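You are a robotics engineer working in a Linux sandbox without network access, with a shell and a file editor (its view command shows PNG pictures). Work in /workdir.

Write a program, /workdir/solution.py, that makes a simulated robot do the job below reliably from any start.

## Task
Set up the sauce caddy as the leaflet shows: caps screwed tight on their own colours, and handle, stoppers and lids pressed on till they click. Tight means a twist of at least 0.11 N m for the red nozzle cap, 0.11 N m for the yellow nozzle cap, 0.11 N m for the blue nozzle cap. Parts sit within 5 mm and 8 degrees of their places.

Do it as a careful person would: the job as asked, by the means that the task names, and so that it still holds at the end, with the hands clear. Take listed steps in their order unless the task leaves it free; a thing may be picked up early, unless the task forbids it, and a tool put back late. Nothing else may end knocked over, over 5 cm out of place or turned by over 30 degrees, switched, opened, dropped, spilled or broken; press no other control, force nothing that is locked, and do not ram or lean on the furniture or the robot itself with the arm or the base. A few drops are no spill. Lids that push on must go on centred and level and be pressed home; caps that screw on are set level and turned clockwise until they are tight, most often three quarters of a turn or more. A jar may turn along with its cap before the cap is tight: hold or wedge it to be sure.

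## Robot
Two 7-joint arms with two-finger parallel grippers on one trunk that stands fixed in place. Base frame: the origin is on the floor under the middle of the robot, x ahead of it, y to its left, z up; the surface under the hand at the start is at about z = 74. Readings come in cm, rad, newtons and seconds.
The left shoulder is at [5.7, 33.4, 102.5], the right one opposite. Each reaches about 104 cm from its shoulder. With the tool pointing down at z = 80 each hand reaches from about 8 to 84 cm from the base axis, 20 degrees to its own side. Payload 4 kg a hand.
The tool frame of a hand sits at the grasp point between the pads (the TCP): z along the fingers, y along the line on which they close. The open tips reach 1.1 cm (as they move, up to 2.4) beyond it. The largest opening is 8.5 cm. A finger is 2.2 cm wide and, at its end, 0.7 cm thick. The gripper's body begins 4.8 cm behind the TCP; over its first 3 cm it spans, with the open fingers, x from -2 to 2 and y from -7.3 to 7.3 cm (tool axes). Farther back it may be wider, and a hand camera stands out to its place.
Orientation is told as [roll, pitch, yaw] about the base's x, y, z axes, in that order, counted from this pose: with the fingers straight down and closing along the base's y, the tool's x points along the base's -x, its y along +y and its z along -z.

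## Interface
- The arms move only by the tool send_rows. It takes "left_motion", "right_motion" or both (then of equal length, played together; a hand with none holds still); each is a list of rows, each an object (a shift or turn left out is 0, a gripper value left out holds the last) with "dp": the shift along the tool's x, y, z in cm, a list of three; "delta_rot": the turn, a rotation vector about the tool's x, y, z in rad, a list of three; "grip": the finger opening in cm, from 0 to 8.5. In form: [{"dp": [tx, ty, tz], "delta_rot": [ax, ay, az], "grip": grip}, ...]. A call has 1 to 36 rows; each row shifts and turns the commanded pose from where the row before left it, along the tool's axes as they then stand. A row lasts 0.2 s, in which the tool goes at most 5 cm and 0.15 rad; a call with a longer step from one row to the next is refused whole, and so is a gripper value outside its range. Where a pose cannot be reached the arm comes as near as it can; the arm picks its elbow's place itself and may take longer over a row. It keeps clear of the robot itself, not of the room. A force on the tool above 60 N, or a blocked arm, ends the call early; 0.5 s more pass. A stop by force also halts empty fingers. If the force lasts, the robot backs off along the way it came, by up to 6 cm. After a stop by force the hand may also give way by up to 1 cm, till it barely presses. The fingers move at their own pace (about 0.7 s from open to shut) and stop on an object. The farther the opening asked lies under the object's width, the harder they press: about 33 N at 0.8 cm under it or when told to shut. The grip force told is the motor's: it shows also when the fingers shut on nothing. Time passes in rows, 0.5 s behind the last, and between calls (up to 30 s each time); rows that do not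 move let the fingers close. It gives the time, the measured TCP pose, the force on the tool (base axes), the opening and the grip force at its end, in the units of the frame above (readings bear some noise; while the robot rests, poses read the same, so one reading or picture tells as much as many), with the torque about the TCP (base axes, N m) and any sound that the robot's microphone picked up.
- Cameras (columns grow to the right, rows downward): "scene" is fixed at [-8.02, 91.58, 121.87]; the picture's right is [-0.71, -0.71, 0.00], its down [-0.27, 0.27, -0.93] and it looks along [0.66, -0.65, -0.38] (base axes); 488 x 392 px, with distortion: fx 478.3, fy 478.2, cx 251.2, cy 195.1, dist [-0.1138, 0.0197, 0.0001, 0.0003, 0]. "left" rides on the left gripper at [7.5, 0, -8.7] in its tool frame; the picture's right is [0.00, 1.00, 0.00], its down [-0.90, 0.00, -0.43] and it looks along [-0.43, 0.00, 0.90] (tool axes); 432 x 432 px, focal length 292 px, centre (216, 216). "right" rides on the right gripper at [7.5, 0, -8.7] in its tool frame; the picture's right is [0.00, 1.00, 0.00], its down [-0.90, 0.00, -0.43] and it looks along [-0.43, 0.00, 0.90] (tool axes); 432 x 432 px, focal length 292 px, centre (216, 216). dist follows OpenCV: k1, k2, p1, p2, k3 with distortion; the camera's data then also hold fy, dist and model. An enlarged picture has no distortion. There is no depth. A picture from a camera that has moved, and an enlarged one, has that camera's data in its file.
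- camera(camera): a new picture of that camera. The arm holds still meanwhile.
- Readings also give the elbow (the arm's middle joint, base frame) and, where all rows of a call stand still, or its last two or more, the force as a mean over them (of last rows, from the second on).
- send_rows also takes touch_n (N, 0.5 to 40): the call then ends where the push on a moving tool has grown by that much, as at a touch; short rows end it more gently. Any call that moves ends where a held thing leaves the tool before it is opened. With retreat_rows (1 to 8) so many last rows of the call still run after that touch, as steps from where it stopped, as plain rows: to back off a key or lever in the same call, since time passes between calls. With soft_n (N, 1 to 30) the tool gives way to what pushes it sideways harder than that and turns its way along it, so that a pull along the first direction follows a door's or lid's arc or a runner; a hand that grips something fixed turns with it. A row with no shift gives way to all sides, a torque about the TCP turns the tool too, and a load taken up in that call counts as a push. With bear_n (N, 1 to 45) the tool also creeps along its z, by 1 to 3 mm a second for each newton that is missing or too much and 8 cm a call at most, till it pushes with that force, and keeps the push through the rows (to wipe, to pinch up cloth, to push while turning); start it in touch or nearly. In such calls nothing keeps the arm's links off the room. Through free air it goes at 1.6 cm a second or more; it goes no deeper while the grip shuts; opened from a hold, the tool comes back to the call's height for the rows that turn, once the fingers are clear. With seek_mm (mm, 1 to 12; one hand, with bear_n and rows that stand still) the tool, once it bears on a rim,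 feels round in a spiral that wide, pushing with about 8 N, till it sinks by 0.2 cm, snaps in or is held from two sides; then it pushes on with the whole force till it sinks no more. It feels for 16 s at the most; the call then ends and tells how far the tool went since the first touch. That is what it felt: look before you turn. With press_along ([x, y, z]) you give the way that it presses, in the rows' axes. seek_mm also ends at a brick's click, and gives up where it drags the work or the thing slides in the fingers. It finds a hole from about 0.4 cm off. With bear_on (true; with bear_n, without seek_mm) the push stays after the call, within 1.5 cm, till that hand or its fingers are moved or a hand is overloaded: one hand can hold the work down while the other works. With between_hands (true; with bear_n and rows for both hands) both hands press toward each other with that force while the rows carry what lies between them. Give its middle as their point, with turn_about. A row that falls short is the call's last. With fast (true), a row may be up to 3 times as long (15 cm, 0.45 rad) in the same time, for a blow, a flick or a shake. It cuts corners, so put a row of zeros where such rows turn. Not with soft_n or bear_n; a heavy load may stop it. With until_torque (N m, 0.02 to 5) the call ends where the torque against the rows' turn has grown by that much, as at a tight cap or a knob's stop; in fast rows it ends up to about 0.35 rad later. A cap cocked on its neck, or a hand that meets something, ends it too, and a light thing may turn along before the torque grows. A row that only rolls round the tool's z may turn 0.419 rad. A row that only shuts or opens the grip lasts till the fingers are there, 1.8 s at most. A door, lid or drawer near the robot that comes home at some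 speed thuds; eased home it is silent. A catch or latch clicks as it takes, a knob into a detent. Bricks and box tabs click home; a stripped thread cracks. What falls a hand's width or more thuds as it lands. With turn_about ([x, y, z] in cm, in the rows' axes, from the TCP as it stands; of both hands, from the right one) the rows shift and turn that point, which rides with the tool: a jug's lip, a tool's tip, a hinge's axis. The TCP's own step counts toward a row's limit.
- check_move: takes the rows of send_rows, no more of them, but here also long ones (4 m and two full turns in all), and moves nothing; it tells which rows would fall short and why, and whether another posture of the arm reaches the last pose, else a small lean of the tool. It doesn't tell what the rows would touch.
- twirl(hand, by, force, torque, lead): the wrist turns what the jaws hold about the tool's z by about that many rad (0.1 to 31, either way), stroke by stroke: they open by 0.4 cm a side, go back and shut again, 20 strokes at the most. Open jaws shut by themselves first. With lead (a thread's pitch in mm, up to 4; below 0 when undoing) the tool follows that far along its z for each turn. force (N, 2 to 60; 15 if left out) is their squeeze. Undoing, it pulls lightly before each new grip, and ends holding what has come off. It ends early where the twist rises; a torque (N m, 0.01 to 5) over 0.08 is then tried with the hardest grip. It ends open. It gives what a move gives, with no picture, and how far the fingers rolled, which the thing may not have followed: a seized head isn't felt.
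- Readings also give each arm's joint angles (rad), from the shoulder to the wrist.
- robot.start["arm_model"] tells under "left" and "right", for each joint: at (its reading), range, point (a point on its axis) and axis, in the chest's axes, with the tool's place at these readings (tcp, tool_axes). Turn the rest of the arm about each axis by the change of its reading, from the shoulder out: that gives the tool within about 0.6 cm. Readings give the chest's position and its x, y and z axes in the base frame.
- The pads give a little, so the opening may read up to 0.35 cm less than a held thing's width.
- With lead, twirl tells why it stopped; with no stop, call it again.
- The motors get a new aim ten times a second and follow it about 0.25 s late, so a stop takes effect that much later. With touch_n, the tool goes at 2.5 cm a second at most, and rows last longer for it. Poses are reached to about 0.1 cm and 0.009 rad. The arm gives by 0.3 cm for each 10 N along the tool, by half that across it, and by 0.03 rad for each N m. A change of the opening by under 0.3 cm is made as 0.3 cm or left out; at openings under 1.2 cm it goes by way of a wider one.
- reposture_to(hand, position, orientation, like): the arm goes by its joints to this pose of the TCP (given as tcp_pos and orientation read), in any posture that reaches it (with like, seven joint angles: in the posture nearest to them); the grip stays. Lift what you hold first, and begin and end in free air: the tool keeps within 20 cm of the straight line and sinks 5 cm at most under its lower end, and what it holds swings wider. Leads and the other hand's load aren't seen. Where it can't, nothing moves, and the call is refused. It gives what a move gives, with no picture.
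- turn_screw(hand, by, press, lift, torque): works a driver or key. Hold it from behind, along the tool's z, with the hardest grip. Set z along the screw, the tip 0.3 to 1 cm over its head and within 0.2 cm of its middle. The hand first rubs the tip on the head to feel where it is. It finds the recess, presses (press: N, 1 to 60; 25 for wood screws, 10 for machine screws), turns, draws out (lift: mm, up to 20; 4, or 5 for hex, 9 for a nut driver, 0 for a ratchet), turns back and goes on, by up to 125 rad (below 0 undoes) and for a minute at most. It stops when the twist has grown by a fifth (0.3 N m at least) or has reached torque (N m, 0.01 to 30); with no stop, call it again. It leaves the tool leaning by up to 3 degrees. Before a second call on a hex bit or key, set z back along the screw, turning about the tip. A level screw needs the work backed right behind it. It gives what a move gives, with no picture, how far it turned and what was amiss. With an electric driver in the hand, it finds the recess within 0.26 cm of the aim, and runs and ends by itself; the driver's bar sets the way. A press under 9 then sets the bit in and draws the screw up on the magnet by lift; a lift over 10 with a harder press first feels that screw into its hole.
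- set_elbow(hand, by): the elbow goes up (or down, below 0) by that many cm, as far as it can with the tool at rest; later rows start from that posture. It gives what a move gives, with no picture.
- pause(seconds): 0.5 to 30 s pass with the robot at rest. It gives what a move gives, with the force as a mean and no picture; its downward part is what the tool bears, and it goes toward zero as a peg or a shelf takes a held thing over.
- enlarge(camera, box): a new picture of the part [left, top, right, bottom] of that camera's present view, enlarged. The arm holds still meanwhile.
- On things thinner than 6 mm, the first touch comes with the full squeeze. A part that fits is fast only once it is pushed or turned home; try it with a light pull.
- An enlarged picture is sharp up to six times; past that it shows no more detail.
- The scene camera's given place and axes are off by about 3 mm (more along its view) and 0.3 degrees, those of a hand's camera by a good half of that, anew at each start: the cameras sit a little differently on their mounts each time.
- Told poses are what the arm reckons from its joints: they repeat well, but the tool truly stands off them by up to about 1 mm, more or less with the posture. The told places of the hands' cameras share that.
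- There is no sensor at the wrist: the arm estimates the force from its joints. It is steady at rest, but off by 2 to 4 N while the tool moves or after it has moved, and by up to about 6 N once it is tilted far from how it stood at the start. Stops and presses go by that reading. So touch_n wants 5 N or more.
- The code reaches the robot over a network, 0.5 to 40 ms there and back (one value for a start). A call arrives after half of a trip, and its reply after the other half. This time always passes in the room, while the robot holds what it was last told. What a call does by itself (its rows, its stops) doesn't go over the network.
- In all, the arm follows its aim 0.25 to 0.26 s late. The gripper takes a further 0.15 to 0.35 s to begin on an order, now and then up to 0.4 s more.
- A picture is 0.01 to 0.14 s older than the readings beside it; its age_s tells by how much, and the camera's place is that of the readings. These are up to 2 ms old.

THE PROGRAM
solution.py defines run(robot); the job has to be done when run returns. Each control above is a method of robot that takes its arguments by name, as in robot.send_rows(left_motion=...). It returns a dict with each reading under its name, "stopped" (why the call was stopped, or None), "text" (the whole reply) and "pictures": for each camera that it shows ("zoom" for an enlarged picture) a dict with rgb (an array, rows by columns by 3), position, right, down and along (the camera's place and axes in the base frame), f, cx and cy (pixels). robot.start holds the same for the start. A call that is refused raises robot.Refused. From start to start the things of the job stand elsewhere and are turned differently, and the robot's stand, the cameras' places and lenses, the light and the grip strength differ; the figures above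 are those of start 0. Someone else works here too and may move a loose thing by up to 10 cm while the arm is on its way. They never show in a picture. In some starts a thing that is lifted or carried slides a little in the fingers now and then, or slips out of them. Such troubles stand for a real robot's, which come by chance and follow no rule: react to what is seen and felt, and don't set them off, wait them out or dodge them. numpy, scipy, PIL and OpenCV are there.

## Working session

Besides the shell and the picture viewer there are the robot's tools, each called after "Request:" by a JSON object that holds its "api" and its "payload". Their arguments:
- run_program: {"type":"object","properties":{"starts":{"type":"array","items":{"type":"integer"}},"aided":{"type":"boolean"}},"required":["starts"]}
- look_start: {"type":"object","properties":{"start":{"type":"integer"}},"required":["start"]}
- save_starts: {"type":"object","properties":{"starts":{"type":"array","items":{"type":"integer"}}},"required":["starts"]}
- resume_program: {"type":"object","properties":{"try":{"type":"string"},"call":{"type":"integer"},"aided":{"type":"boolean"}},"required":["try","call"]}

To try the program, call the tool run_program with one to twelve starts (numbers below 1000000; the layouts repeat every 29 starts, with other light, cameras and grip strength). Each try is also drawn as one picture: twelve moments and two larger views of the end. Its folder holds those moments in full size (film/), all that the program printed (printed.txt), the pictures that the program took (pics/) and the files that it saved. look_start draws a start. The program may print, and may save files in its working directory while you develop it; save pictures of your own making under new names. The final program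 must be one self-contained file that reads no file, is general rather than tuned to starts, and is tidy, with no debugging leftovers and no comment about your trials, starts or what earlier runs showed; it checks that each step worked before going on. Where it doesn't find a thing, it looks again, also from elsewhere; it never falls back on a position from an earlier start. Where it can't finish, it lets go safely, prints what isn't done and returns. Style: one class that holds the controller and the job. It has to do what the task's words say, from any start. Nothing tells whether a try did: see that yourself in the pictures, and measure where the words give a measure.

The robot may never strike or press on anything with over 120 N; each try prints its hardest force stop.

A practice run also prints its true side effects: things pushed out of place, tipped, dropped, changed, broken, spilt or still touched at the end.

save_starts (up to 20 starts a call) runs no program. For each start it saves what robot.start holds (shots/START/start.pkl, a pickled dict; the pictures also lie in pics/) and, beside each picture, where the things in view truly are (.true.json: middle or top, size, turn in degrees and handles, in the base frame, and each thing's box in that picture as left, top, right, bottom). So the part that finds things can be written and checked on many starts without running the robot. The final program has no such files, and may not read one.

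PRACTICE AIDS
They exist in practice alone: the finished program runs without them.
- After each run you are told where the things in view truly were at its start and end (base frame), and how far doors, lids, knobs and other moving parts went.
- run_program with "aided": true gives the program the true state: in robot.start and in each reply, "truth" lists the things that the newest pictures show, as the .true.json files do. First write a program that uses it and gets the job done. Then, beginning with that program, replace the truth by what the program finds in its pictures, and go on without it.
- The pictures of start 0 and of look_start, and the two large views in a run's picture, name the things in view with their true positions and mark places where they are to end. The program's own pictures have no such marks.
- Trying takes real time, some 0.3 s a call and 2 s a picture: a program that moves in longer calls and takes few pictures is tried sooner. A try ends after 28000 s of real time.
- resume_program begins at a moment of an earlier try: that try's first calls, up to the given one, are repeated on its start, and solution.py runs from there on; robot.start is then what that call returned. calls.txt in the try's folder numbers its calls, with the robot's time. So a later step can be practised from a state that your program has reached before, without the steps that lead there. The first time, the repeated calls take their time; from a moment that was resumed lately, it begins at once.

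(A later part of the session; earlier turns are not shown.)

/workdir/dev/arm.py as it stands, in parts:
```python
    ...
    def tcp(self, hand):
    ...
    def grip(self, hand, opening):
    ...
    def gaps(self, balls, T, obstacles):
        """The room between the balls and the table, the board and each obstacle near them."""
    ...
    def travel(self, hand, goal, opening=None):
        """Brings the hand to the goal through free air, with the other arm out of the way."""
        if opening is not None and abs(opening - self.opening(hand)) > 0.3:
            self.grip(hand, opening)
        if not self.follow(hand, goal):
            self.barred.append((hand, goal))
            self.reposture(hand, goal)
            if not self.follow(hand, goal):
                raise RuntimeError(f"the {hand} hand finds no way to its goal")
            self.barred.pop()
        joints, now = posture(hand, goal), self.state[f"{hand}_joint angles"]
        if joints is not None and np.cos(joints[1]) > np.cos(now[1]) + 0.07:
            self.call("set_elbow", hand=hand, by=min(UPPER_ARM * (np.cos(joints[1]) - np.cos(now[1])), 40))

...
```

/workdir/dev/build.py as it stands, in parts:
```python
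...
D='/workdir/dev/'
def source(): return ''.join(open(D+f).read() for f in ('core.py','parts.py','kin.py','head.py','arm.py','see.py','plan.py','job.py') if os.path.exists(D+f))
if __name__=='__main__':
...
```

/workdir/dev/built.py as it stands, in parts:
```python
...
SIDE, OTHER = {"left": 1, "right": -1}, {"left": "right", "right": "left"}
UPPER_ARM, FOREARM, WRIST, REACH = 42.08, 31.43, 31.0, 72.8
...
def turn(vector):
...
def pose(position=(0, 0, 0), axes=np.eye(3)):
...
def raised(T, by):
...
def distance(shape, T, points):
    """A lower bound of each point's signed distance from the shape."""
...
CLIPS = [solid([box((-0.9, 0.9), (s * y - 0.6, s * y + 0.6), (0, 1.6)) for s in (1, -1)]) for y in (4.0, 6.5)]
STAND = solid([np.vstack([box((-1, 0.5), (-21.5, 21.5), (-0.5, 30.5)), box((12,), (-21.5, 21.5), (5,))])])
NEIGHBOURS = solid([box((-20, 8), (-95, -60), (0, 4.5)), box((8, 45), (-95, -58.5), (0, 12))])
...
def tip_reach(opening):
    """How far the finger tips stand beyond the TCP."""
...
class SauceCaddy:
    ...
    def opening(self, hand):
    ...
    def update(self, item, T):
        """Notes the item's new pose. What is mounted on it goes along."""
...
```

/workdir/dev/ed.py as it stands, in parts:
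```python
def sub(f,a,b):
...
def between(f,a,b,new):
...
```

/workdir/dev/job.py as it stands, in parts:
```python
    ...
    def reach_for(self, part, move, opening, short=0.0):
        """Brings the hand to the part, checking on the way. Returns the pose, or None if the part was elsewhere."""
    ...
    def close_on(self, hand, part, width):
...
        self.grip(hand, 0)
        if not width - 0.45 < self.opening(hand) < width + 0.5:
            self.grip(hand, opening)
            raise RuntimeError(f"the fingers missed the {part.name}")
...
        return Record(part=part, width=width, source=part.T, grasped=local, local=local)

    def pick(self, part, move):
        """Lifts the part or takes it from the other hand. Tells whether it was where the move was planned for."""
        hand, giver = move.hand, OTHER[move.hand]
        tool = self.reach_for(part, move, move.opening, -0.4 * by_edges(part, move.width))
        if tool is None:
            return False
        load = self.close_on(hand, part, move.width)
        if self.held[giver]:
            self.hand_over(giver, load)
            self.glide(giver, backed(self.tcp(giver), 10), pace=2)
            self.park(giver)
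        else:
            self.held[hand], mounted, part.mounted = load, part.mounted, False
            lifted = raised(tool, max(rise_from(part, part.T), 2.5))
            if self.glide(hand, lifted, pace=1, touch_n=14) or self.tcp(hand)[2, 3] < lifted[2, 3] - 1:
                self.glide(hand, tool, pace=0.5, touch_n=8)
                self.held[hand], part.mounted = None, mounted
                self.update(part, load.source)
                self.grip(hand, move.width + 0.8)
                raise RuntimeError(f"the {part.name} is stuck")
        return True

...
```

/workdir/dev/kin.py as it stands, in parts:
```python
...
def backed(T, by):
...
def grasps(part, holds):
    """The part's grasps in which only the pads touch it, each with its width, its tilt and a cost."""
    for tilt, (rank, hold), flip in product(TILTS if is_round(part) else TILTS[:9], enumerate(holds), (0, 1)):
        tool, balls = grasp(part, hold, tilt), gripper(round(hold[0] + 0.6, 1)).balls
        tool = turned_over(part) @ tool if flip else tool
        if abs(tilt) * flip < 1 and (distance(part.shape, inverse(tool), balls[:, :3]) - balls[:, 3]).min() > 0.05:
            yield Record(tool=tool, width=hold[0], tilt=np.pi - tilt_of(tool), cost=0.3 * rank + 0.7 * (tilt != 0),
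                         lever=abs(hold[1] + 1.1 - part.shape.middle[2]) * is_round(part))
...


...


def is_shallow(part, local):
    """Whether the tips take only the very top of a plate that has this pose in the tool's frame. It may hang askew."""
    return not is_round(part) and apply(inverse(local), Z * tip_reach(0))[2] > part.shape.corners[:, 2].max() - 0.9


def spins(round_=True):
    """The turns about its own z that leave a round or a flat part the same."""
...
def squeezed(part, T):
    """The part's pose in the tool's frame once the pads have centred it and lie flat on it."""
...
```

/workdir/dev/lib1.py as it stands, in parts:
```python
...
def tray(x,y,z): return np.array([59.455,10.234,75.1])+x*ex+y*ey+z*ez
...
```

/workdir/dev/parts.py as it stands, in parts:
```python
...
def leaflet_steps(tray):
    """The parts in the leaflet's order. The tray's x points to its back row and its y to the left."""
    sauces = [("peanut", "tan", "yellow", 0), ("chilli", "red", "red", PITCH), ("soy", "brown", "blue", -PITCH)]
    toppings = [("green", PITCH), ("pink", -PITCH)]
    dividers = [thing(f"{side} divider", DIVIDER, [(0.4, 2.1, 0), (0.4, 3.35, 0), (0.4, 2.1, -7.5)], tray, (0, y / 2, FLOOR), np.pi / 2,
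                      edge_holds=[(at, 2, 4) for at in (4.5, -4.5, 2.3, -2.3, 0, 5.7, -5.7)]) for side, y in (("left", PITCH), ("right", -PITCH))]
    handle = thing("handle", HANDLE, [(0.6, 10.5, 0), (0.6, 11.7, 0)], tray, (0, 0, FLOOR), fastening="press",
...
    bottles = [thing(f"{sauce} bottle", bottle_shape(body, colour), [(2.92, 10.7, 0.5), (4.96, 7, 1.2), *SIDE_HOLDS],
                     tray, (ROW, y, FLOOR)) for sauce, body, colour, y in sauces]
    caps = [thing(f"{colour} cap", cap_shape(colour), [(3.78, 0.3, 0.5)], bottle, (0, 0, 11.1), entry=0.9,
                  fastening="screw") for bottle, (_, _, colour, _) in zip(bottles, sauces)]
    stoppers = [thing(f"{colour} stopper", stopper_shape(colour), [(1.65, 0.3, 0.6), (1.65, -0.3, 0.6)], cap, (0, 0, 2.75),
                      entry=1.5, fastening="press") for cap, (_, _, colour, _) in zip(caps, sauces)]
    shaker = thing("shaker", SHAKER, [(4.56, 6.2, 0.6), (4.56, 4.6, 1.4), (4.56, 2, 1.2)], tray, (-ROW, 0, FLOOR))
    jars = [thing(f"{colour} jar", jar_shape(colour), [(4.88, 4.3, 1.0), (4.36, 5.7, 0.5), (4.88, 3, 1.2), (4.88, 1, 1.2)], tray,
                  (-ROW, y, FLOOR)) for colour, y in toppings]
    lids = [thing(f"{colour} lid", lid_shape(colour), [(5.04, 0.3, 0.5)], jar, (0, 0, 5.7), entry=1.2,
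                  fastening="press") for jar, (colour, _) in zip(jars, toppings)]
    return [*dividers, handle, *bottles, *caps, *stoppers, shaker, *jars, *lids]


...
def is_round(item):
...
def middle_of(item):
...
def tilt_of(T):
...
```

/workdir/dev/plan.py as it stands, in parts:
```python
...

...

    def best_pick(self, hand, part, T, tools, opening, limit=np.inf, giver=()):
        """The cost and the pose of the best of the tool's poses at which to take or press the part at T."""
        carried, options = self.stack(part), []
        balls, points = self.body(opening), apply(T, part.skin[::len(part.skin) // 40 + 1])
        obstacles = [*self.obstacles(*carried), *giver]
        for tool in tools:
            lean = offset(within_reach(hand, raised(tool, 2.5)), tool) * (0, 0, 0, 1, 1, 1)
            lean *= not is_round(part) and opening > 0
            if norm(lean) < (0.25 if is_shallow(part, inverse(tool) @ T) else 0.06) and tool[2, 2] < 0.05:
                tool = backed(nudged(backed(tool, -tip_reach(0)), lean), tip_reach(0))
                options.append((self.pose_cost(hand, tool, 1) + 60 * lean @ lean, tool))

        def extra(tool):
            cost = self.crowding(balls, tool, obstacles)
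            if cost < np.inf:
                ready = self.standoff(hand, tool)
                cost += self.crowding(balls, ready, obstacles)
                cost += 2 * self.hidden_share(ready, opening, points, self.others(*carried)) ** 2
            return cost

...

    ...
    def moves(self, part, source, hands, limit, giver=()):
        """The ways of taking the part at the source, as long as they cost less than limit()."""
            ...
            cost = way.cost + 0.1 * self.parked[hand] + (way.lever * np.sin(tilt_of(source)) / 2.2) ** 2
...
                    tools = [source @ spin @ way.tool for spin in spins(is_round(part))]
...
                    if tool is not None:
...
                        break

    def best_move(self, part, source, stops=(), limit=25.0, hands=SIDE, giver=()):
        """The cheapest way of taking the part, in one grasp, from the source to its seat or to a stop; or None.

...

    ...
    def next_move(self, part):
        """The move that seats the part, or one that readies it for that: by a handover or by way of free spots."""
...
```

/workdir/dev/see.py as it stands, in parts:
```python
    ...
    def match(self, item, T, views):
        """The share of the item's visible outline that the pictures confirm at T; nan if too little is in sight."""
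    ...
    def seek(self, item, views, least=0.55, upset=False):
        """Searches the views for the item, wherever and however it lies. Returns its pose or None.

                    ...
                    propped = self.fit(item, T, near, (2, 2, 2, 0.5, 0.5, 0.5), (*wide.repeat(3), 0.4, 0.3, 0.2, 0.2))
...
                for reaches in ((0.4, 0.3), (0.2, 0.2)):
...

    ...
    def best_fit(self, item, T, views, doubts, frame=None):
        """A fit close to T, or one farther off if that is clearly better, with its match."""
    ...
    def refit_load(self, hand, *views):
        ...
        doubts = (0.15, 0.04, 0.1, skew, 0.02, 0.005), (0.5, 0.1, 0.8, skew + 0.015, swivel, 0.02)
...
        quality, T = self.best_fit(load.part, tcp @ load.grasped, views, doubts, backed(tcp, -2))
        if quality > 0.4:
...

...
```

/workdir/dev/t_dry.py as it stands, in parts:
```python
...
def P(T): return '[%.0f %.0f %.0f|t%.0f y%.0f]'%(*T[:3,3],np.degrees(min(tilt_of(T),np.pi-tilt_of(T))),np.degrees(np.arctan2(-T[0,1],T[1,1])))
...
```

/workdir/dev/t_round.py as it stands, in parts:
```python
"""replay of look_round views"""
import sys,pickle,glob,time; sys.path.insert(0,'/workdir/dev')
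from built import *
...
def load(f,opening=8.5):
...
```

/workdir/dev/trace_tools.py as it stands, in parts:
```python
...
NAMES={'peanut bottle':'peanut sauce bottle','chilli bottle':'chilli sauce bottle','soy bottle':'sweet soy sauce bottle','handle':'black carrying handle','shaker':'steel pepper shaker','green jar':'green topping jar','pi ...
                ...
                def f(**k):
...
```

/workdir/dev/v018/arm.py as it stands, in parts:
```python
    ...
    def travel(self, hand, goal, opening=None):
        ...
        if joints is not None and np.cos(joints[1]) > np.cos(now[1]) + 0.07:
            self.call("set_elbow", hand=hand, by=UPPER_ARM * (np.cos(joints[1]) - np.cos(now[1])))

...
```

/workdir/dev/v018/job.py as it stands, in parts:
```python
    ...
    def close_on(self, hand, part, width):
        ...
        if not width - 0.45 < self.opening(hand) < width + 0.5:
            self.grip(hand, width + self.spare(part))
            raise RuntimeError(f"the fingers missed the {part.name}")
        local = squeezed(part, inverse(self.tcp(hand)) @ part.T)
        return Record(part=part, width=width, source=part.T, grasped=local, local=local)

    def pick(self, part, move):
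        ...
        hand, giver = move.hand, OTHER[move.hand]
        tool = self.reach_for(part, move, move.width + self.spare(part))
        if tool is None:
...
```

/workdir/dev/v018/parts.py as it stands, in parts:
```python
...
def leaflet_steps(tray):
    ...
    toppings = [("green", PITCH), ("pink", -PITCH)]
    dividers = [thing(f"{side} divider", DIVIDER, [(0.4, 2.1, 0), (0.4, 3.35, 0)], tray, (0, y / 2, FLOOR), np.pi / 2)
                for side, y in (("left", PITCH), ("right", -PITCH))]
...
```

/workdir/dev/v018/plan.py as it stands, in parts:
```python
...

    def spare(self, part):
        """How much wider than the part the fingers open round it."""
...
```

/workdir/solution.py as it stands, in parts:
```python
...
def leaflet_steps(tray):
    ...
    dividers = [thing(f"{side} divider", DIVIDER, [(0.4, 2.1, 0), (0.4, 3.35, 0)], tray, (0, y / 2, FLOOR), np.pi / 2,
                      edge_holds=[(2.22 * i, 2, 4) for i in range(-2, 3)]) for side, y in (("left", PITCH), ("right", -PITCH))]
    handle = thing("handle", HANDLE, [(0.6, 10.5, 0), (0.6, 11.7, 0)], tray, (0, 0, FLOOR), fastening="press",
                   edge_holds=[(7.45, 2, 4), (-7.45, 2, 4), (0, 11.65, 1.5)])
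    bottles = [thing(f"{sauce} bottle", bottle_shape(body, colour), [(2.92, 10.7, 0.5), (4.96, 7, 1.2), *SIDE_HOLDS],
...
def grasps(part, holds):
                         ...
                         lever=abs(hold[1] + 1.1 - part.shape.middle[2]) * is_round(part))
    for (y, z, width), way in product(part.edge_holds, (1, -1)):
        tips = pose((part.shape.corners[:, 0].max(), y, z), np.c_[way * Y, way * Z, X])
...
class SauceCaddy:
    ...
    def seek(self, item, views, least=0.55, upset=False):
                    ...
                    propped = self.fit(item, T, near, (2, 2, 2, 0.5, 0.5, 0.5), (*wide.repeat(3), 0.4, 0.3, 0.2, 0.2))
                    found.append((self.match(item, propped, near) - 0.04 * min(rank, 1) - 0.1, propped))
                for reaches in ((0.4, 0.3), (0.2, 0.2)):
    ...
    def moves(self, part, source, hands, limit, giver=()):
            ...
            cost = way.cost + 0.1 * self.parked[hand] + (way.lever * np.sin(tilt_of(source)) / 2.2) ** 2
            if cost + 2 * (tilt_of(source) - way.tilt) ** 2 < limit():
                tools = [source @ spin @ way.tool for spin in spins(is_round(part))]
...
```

View /tmp/p.png

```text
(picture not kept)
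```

```bash
cd /workdir/dev; cat > /tmp/e.py <<'E'
import sys; sys.path.insert(0,'/workdir/dev')
from ed import *
between('kin.py','    for (y, z, width), way in','def is_shallow(','''    for (y, z, width), skew, way in product(part.edge_holds, (0, 0.15, -0.15, 0.35, -0.35, 0.55, -0.55), (1, -1)):
        half, cos, sin = part.shape.corners[:, 0].max(), np.cos(skew), abs(np.sin(skew))
        middle, span = pose((0, y, z), turn(Y * skew) @ np.c_[way * Y, way * Z, X]), width * cos + 2 * half * sin
        yield Record(tool=backed(middle, tip_reach(span) - width / 2 * sin - half * cos + 0.3), width=span,
                     tilt=np.pi / 2 + skew, cost=1 + sin, lever=0)


def by_edges(part, width):
    return not is_round(part) and width > 1


''')
sub('parts.py','[(0.4, 2.1, 0), (0.4, 3.35, 0)]','[(0.4, 2.1, 0), (0.4, 3.35, 0), (0.4, 2.1, -7.5)]')
sub('parts.py','edge_holds=[(2.22 * i, 2, 4) for i in range(-2, 3)])','edge_holds=[(at, 2, 4) for at in (4.5, -4.5, 2.3, -2.3, 0, 5.7, -5.7)])')
sub('parts.py','edge_holds=[(7.45, 2, 4), (-7.45, 2, 4), (0, 11.65, 1.5)])','edge_holds=[(at, 2, 4) for at in (7.45, -7.45, 8.4, -8.4)])')
between('plan.py','    def spare(','    def best_pick(','''    def spares(self, part):
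        """How much wider than the part the fingers may open round it, the best first."""
        return (0.8,) if part.mounted or distance(self.tray.shape, self.tray.T, [middle_of(part)])[0] < 2 else (1.7, 0.8)

''')
between('plan.py','            if cost + 2 * (tilt_of(source) - way.tilt)','    def best_move(','''            for rank, spare in enumerate(self.spares(part)):
                if cost + 2 * rank + 2 * (tilt_of(source) - way.tilt) ** 2 < limit():
                    tools = [source @ spin @ way.tool for spin in spins(is_round(part))]
                    taking, tool = self.best_pick(hand, part, source, tools, way.width + spare, limit() - cost, giver)
                    if tool is not None:
                        yield Record(hand=hand, width=way.width, opening=way.width + spare, tilt=way.tilt, tool=tool,
                                     local=inverse(way.tool), cost=cost + 2 * rank + taking)
                        break

''')
sub('job.py','''        self.grip(hand, 0)
        if not width''','''        opening = self.opening(hand)
        self.grip(hand, 0)
        if not width''')
sub('job.py','self.grip(hand, width + self.spare(part))','self.grip(hand, opening)')
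sub('job.py','''        local = squeezed(part, inverse(self.tcp(hand)) @ part.T)
''','''        local = inverse(self.tcp(hand)) @ part.T
        local = local if by_edges(part, width) else squeezed(part, local)
''')
sub('job.py','self.reach_for(part, move, move.width + self.spare(part))','self.reach_for(part, move, move.opening, -0.4 * by_edges(part, move.width))')
sub('see.py','''        quality, T = self.best_fit(load.part, tcp @ load.grasped''','''        if by_edges(load.part, load.width):
            doubts = [(slack, slack, slack, 0.1, 0.1, 0.05) for slack in (0.2, 0.5)]
        quality, T = self.best_fit(load.part, tcp @ load.grasped''')
sub('see.py','''                    found.append((self.match(item, propped, near) - 0.04 * min(rank, 1) - 0.1, propped))''','''                    sunk = min(self.gaps(np.pad(item.skin, ((0, 0), (0, 1))), propped, ()).min(), 0)
                    handicap = 0.04 * min(rank, 1) + 0.03 + 0.07 * is_round(item) + (sunk < -0.5)
                    found.append((self.match(item, propped, near) - handicap, raised(propped, -sunk)))''')
sub('arm.py','by=UPPER_ARM * (np.cos(joints[1]) - np.cos(now[1])))','by=min(UPPER_ARM * (np.cos(joints[1]) - np.cos(now[1])), 40))')
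E
python3 /tmp/e.py; python3 build.py; python3 lint.py; cat > t_case.py <<'E'
"""replays a relocation and plans: t_case.py RUN:call ..."""
from t_round import *
from t_dry import P
import os
def case(a):
    d,call=a.split(':'); fs=sorted(glob.glob(f'/workdir/runs/{d}/round*.pkl')); f=next(f for f in fs if int(f[-8:-4])>=int(call))
    c,p,views,r=load(f[14:]); st=pickle.load(open(os.path.dirname(f)+'/state_left_divider.pkl','rb'))
    c.fixtures=[(STAND,c.leaflet.T),(NEIGHBOURS,c.board.T)]+[(CLIPS[k=='handle'],st['things'][k]['T']) for k in('left divider','right divider','handle')]
    return c,p,views,r
if __name__=='__main__':
  for a in sys.argv[1:]:
    c,p,views,r=case(a); T=c.seek(p,views,.55,True); t=time.time()
    ts=[(t['centre'],t['tilt']) for t in r['truth'] if t['name']==NAMES.get(p.name) or 'divider' in p.name and 'divider' in t['name'] and t['tilt']>5]
    if T is None: print(a,p.name,'NONE',ts); continue
    c.update(p,T)
    try: m=c.next_move(p); s=f"{m.hand} w{m.width:.1f}/{m.opening:.1f} tilt{m.tilt:.2f} y{inverse(m.local)[1,3]:.1f} {P(m.tool)} c{m.cost:.1f} {'HAND' if m.goal is None else P(m.goal)}"
    except RuntimeError: s='FAIL picks=%d'%len(list(c.moves(p,p.T,SIDE,lambda:25)))
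    print(a,p.name,'q%.2f'%p.quality,middle_of(p).round(1),round(np.degrees(tilt_of(T))),ts,s,'%.0fs'%(time.time()-t),flush=True)
E
export OMP_NUM_THREADS=1; grep -A1 -n "DROP red stopper" ../runs/019_start17/log.txt | cut -c1-60; grep -A1 -n "DROP soy" ../runs/019_start16/log.txt | cut -c1-60; python3 t_case.py 018_start7:0 019_start{16,19,17,18,4,13}:0
```

```text
1768 lines
unused globals ['y']
unused methods set()
long lines 21 146
1549:    DROP red stopper h5.7 tilt-0.23
1550-    #1617 send_ r n3  t2461 [39.12 9.55 85.75|t0 y-86] 
435:    DROP soy bottle h9.5 tilt-0.12
436-    #403 send_ r n4  t621 [41.80 0.89 99.94|t0 y-58] w2.
018_start7:0 left divider q0.92 [ 62.1 -33.7  74.8] 73 [([62.1, -33.6, 74.7], 76)] right w4.0/5.7 tilt1.57 y0.0 [63 -34 77|t17 y94] c7.1 HAND 8s
019_start16:0 left divider q0.91 [ 64.9 -37.6  76.9] 75 [([65.0, -37.6, 76.8], 78)] right w3.9/5.6 tilt1.92 y5.7 [65 -43 78|t6 y94] c6.6 HAND 5s
019_start19:0 left divider q0.92 [ 61.7 -42.5  75.3] 124 [([61.5, -42.3, 75.3], 123)] right w3.9/5.6 tilt1.22 y0.0 [62 -43 77|t14 y-93] c7.2 HAND 6s
019_start17:0 left divider q0.90 [ 57.7 -35.4  76.2] 52 [([57.7, -35.4, 76.1], 56)] right w0.4/1.2 tilt0.35 y3.4 [56 -39 78|t55 y-85] c7.7 [47 1 75|t0 y94] 8s
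019_start18:0 left divider q0.92 [ 55.6 -43.1  75.6] 54 [([55.6, -43.1, 75.5], 57)] right w3.6/5.3 tilt2.12 y-5.7 [56 -38 77|t5 y-96] c9.0 HAND 12s
019_start4:0 left divider q0.93 [ 77.6 -26.5  74.8] 105 [([77.6, -26.5, 74.7], 102)] FAIL picks=0 17s
019_start13:0 left divider q0.73 [ 62.2 -44.7  76.1] 50 [([62.5, -44.6, 76.1], 57)] right w3.9/5.6 tilt1.92 y5.7 [63 -50 78|t20 y92] c5.2 HAND 1s
```

```bash
cd /workdir && ls && ls dev && cat dev/opt.json && wc -l dev/{core,parts,kin,head,arm,see,plan,job}.py
```

```text
dev
pics
runs
shots
solution.py
start0
__pycache__
arm.py
build.py
built.py
core.py
dv.py
e1.py
ed.py
good_015.py
head.py
job.py
kin.py
layouts.py
lib0.py
lib1.py
lint.py
opt.json
parts.py
pic.py
plan.py
rep.py
see.py
see_old.txt
sheet.py
survey0.py
t_all.py
t_case.py
t_drop.py
t_dry.py
t_fits.py
t_held.py
t_leaf.py
t_lying.py
t_plan.py
t_round.py
t_seek.py
t_stop.py
t_survey.py
t_tune.py
tail.py
trace_tools.py
v018
vis0.py
{"draw":0,"setbacks":14,"drop":{"seed":1,"h":[2,13],"tilt":[0,0.5],"more":2,"p":{"divider":0.6,"handle":0.7,"bottle":0.35,"cap":0.5,"bottle+":0.0,"stopper":0.7,"shaker":0.5,"jar":0.5,"lid":0.8}}}
  441 dev/core.py
  104 dev/parts.py
  133 dev/kin.py
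   47 dev/head.py
  159 dev/arm.py
  342 dev/see.py
  197 dev/plan.py
  344 dev/job.py
 1767 total
```

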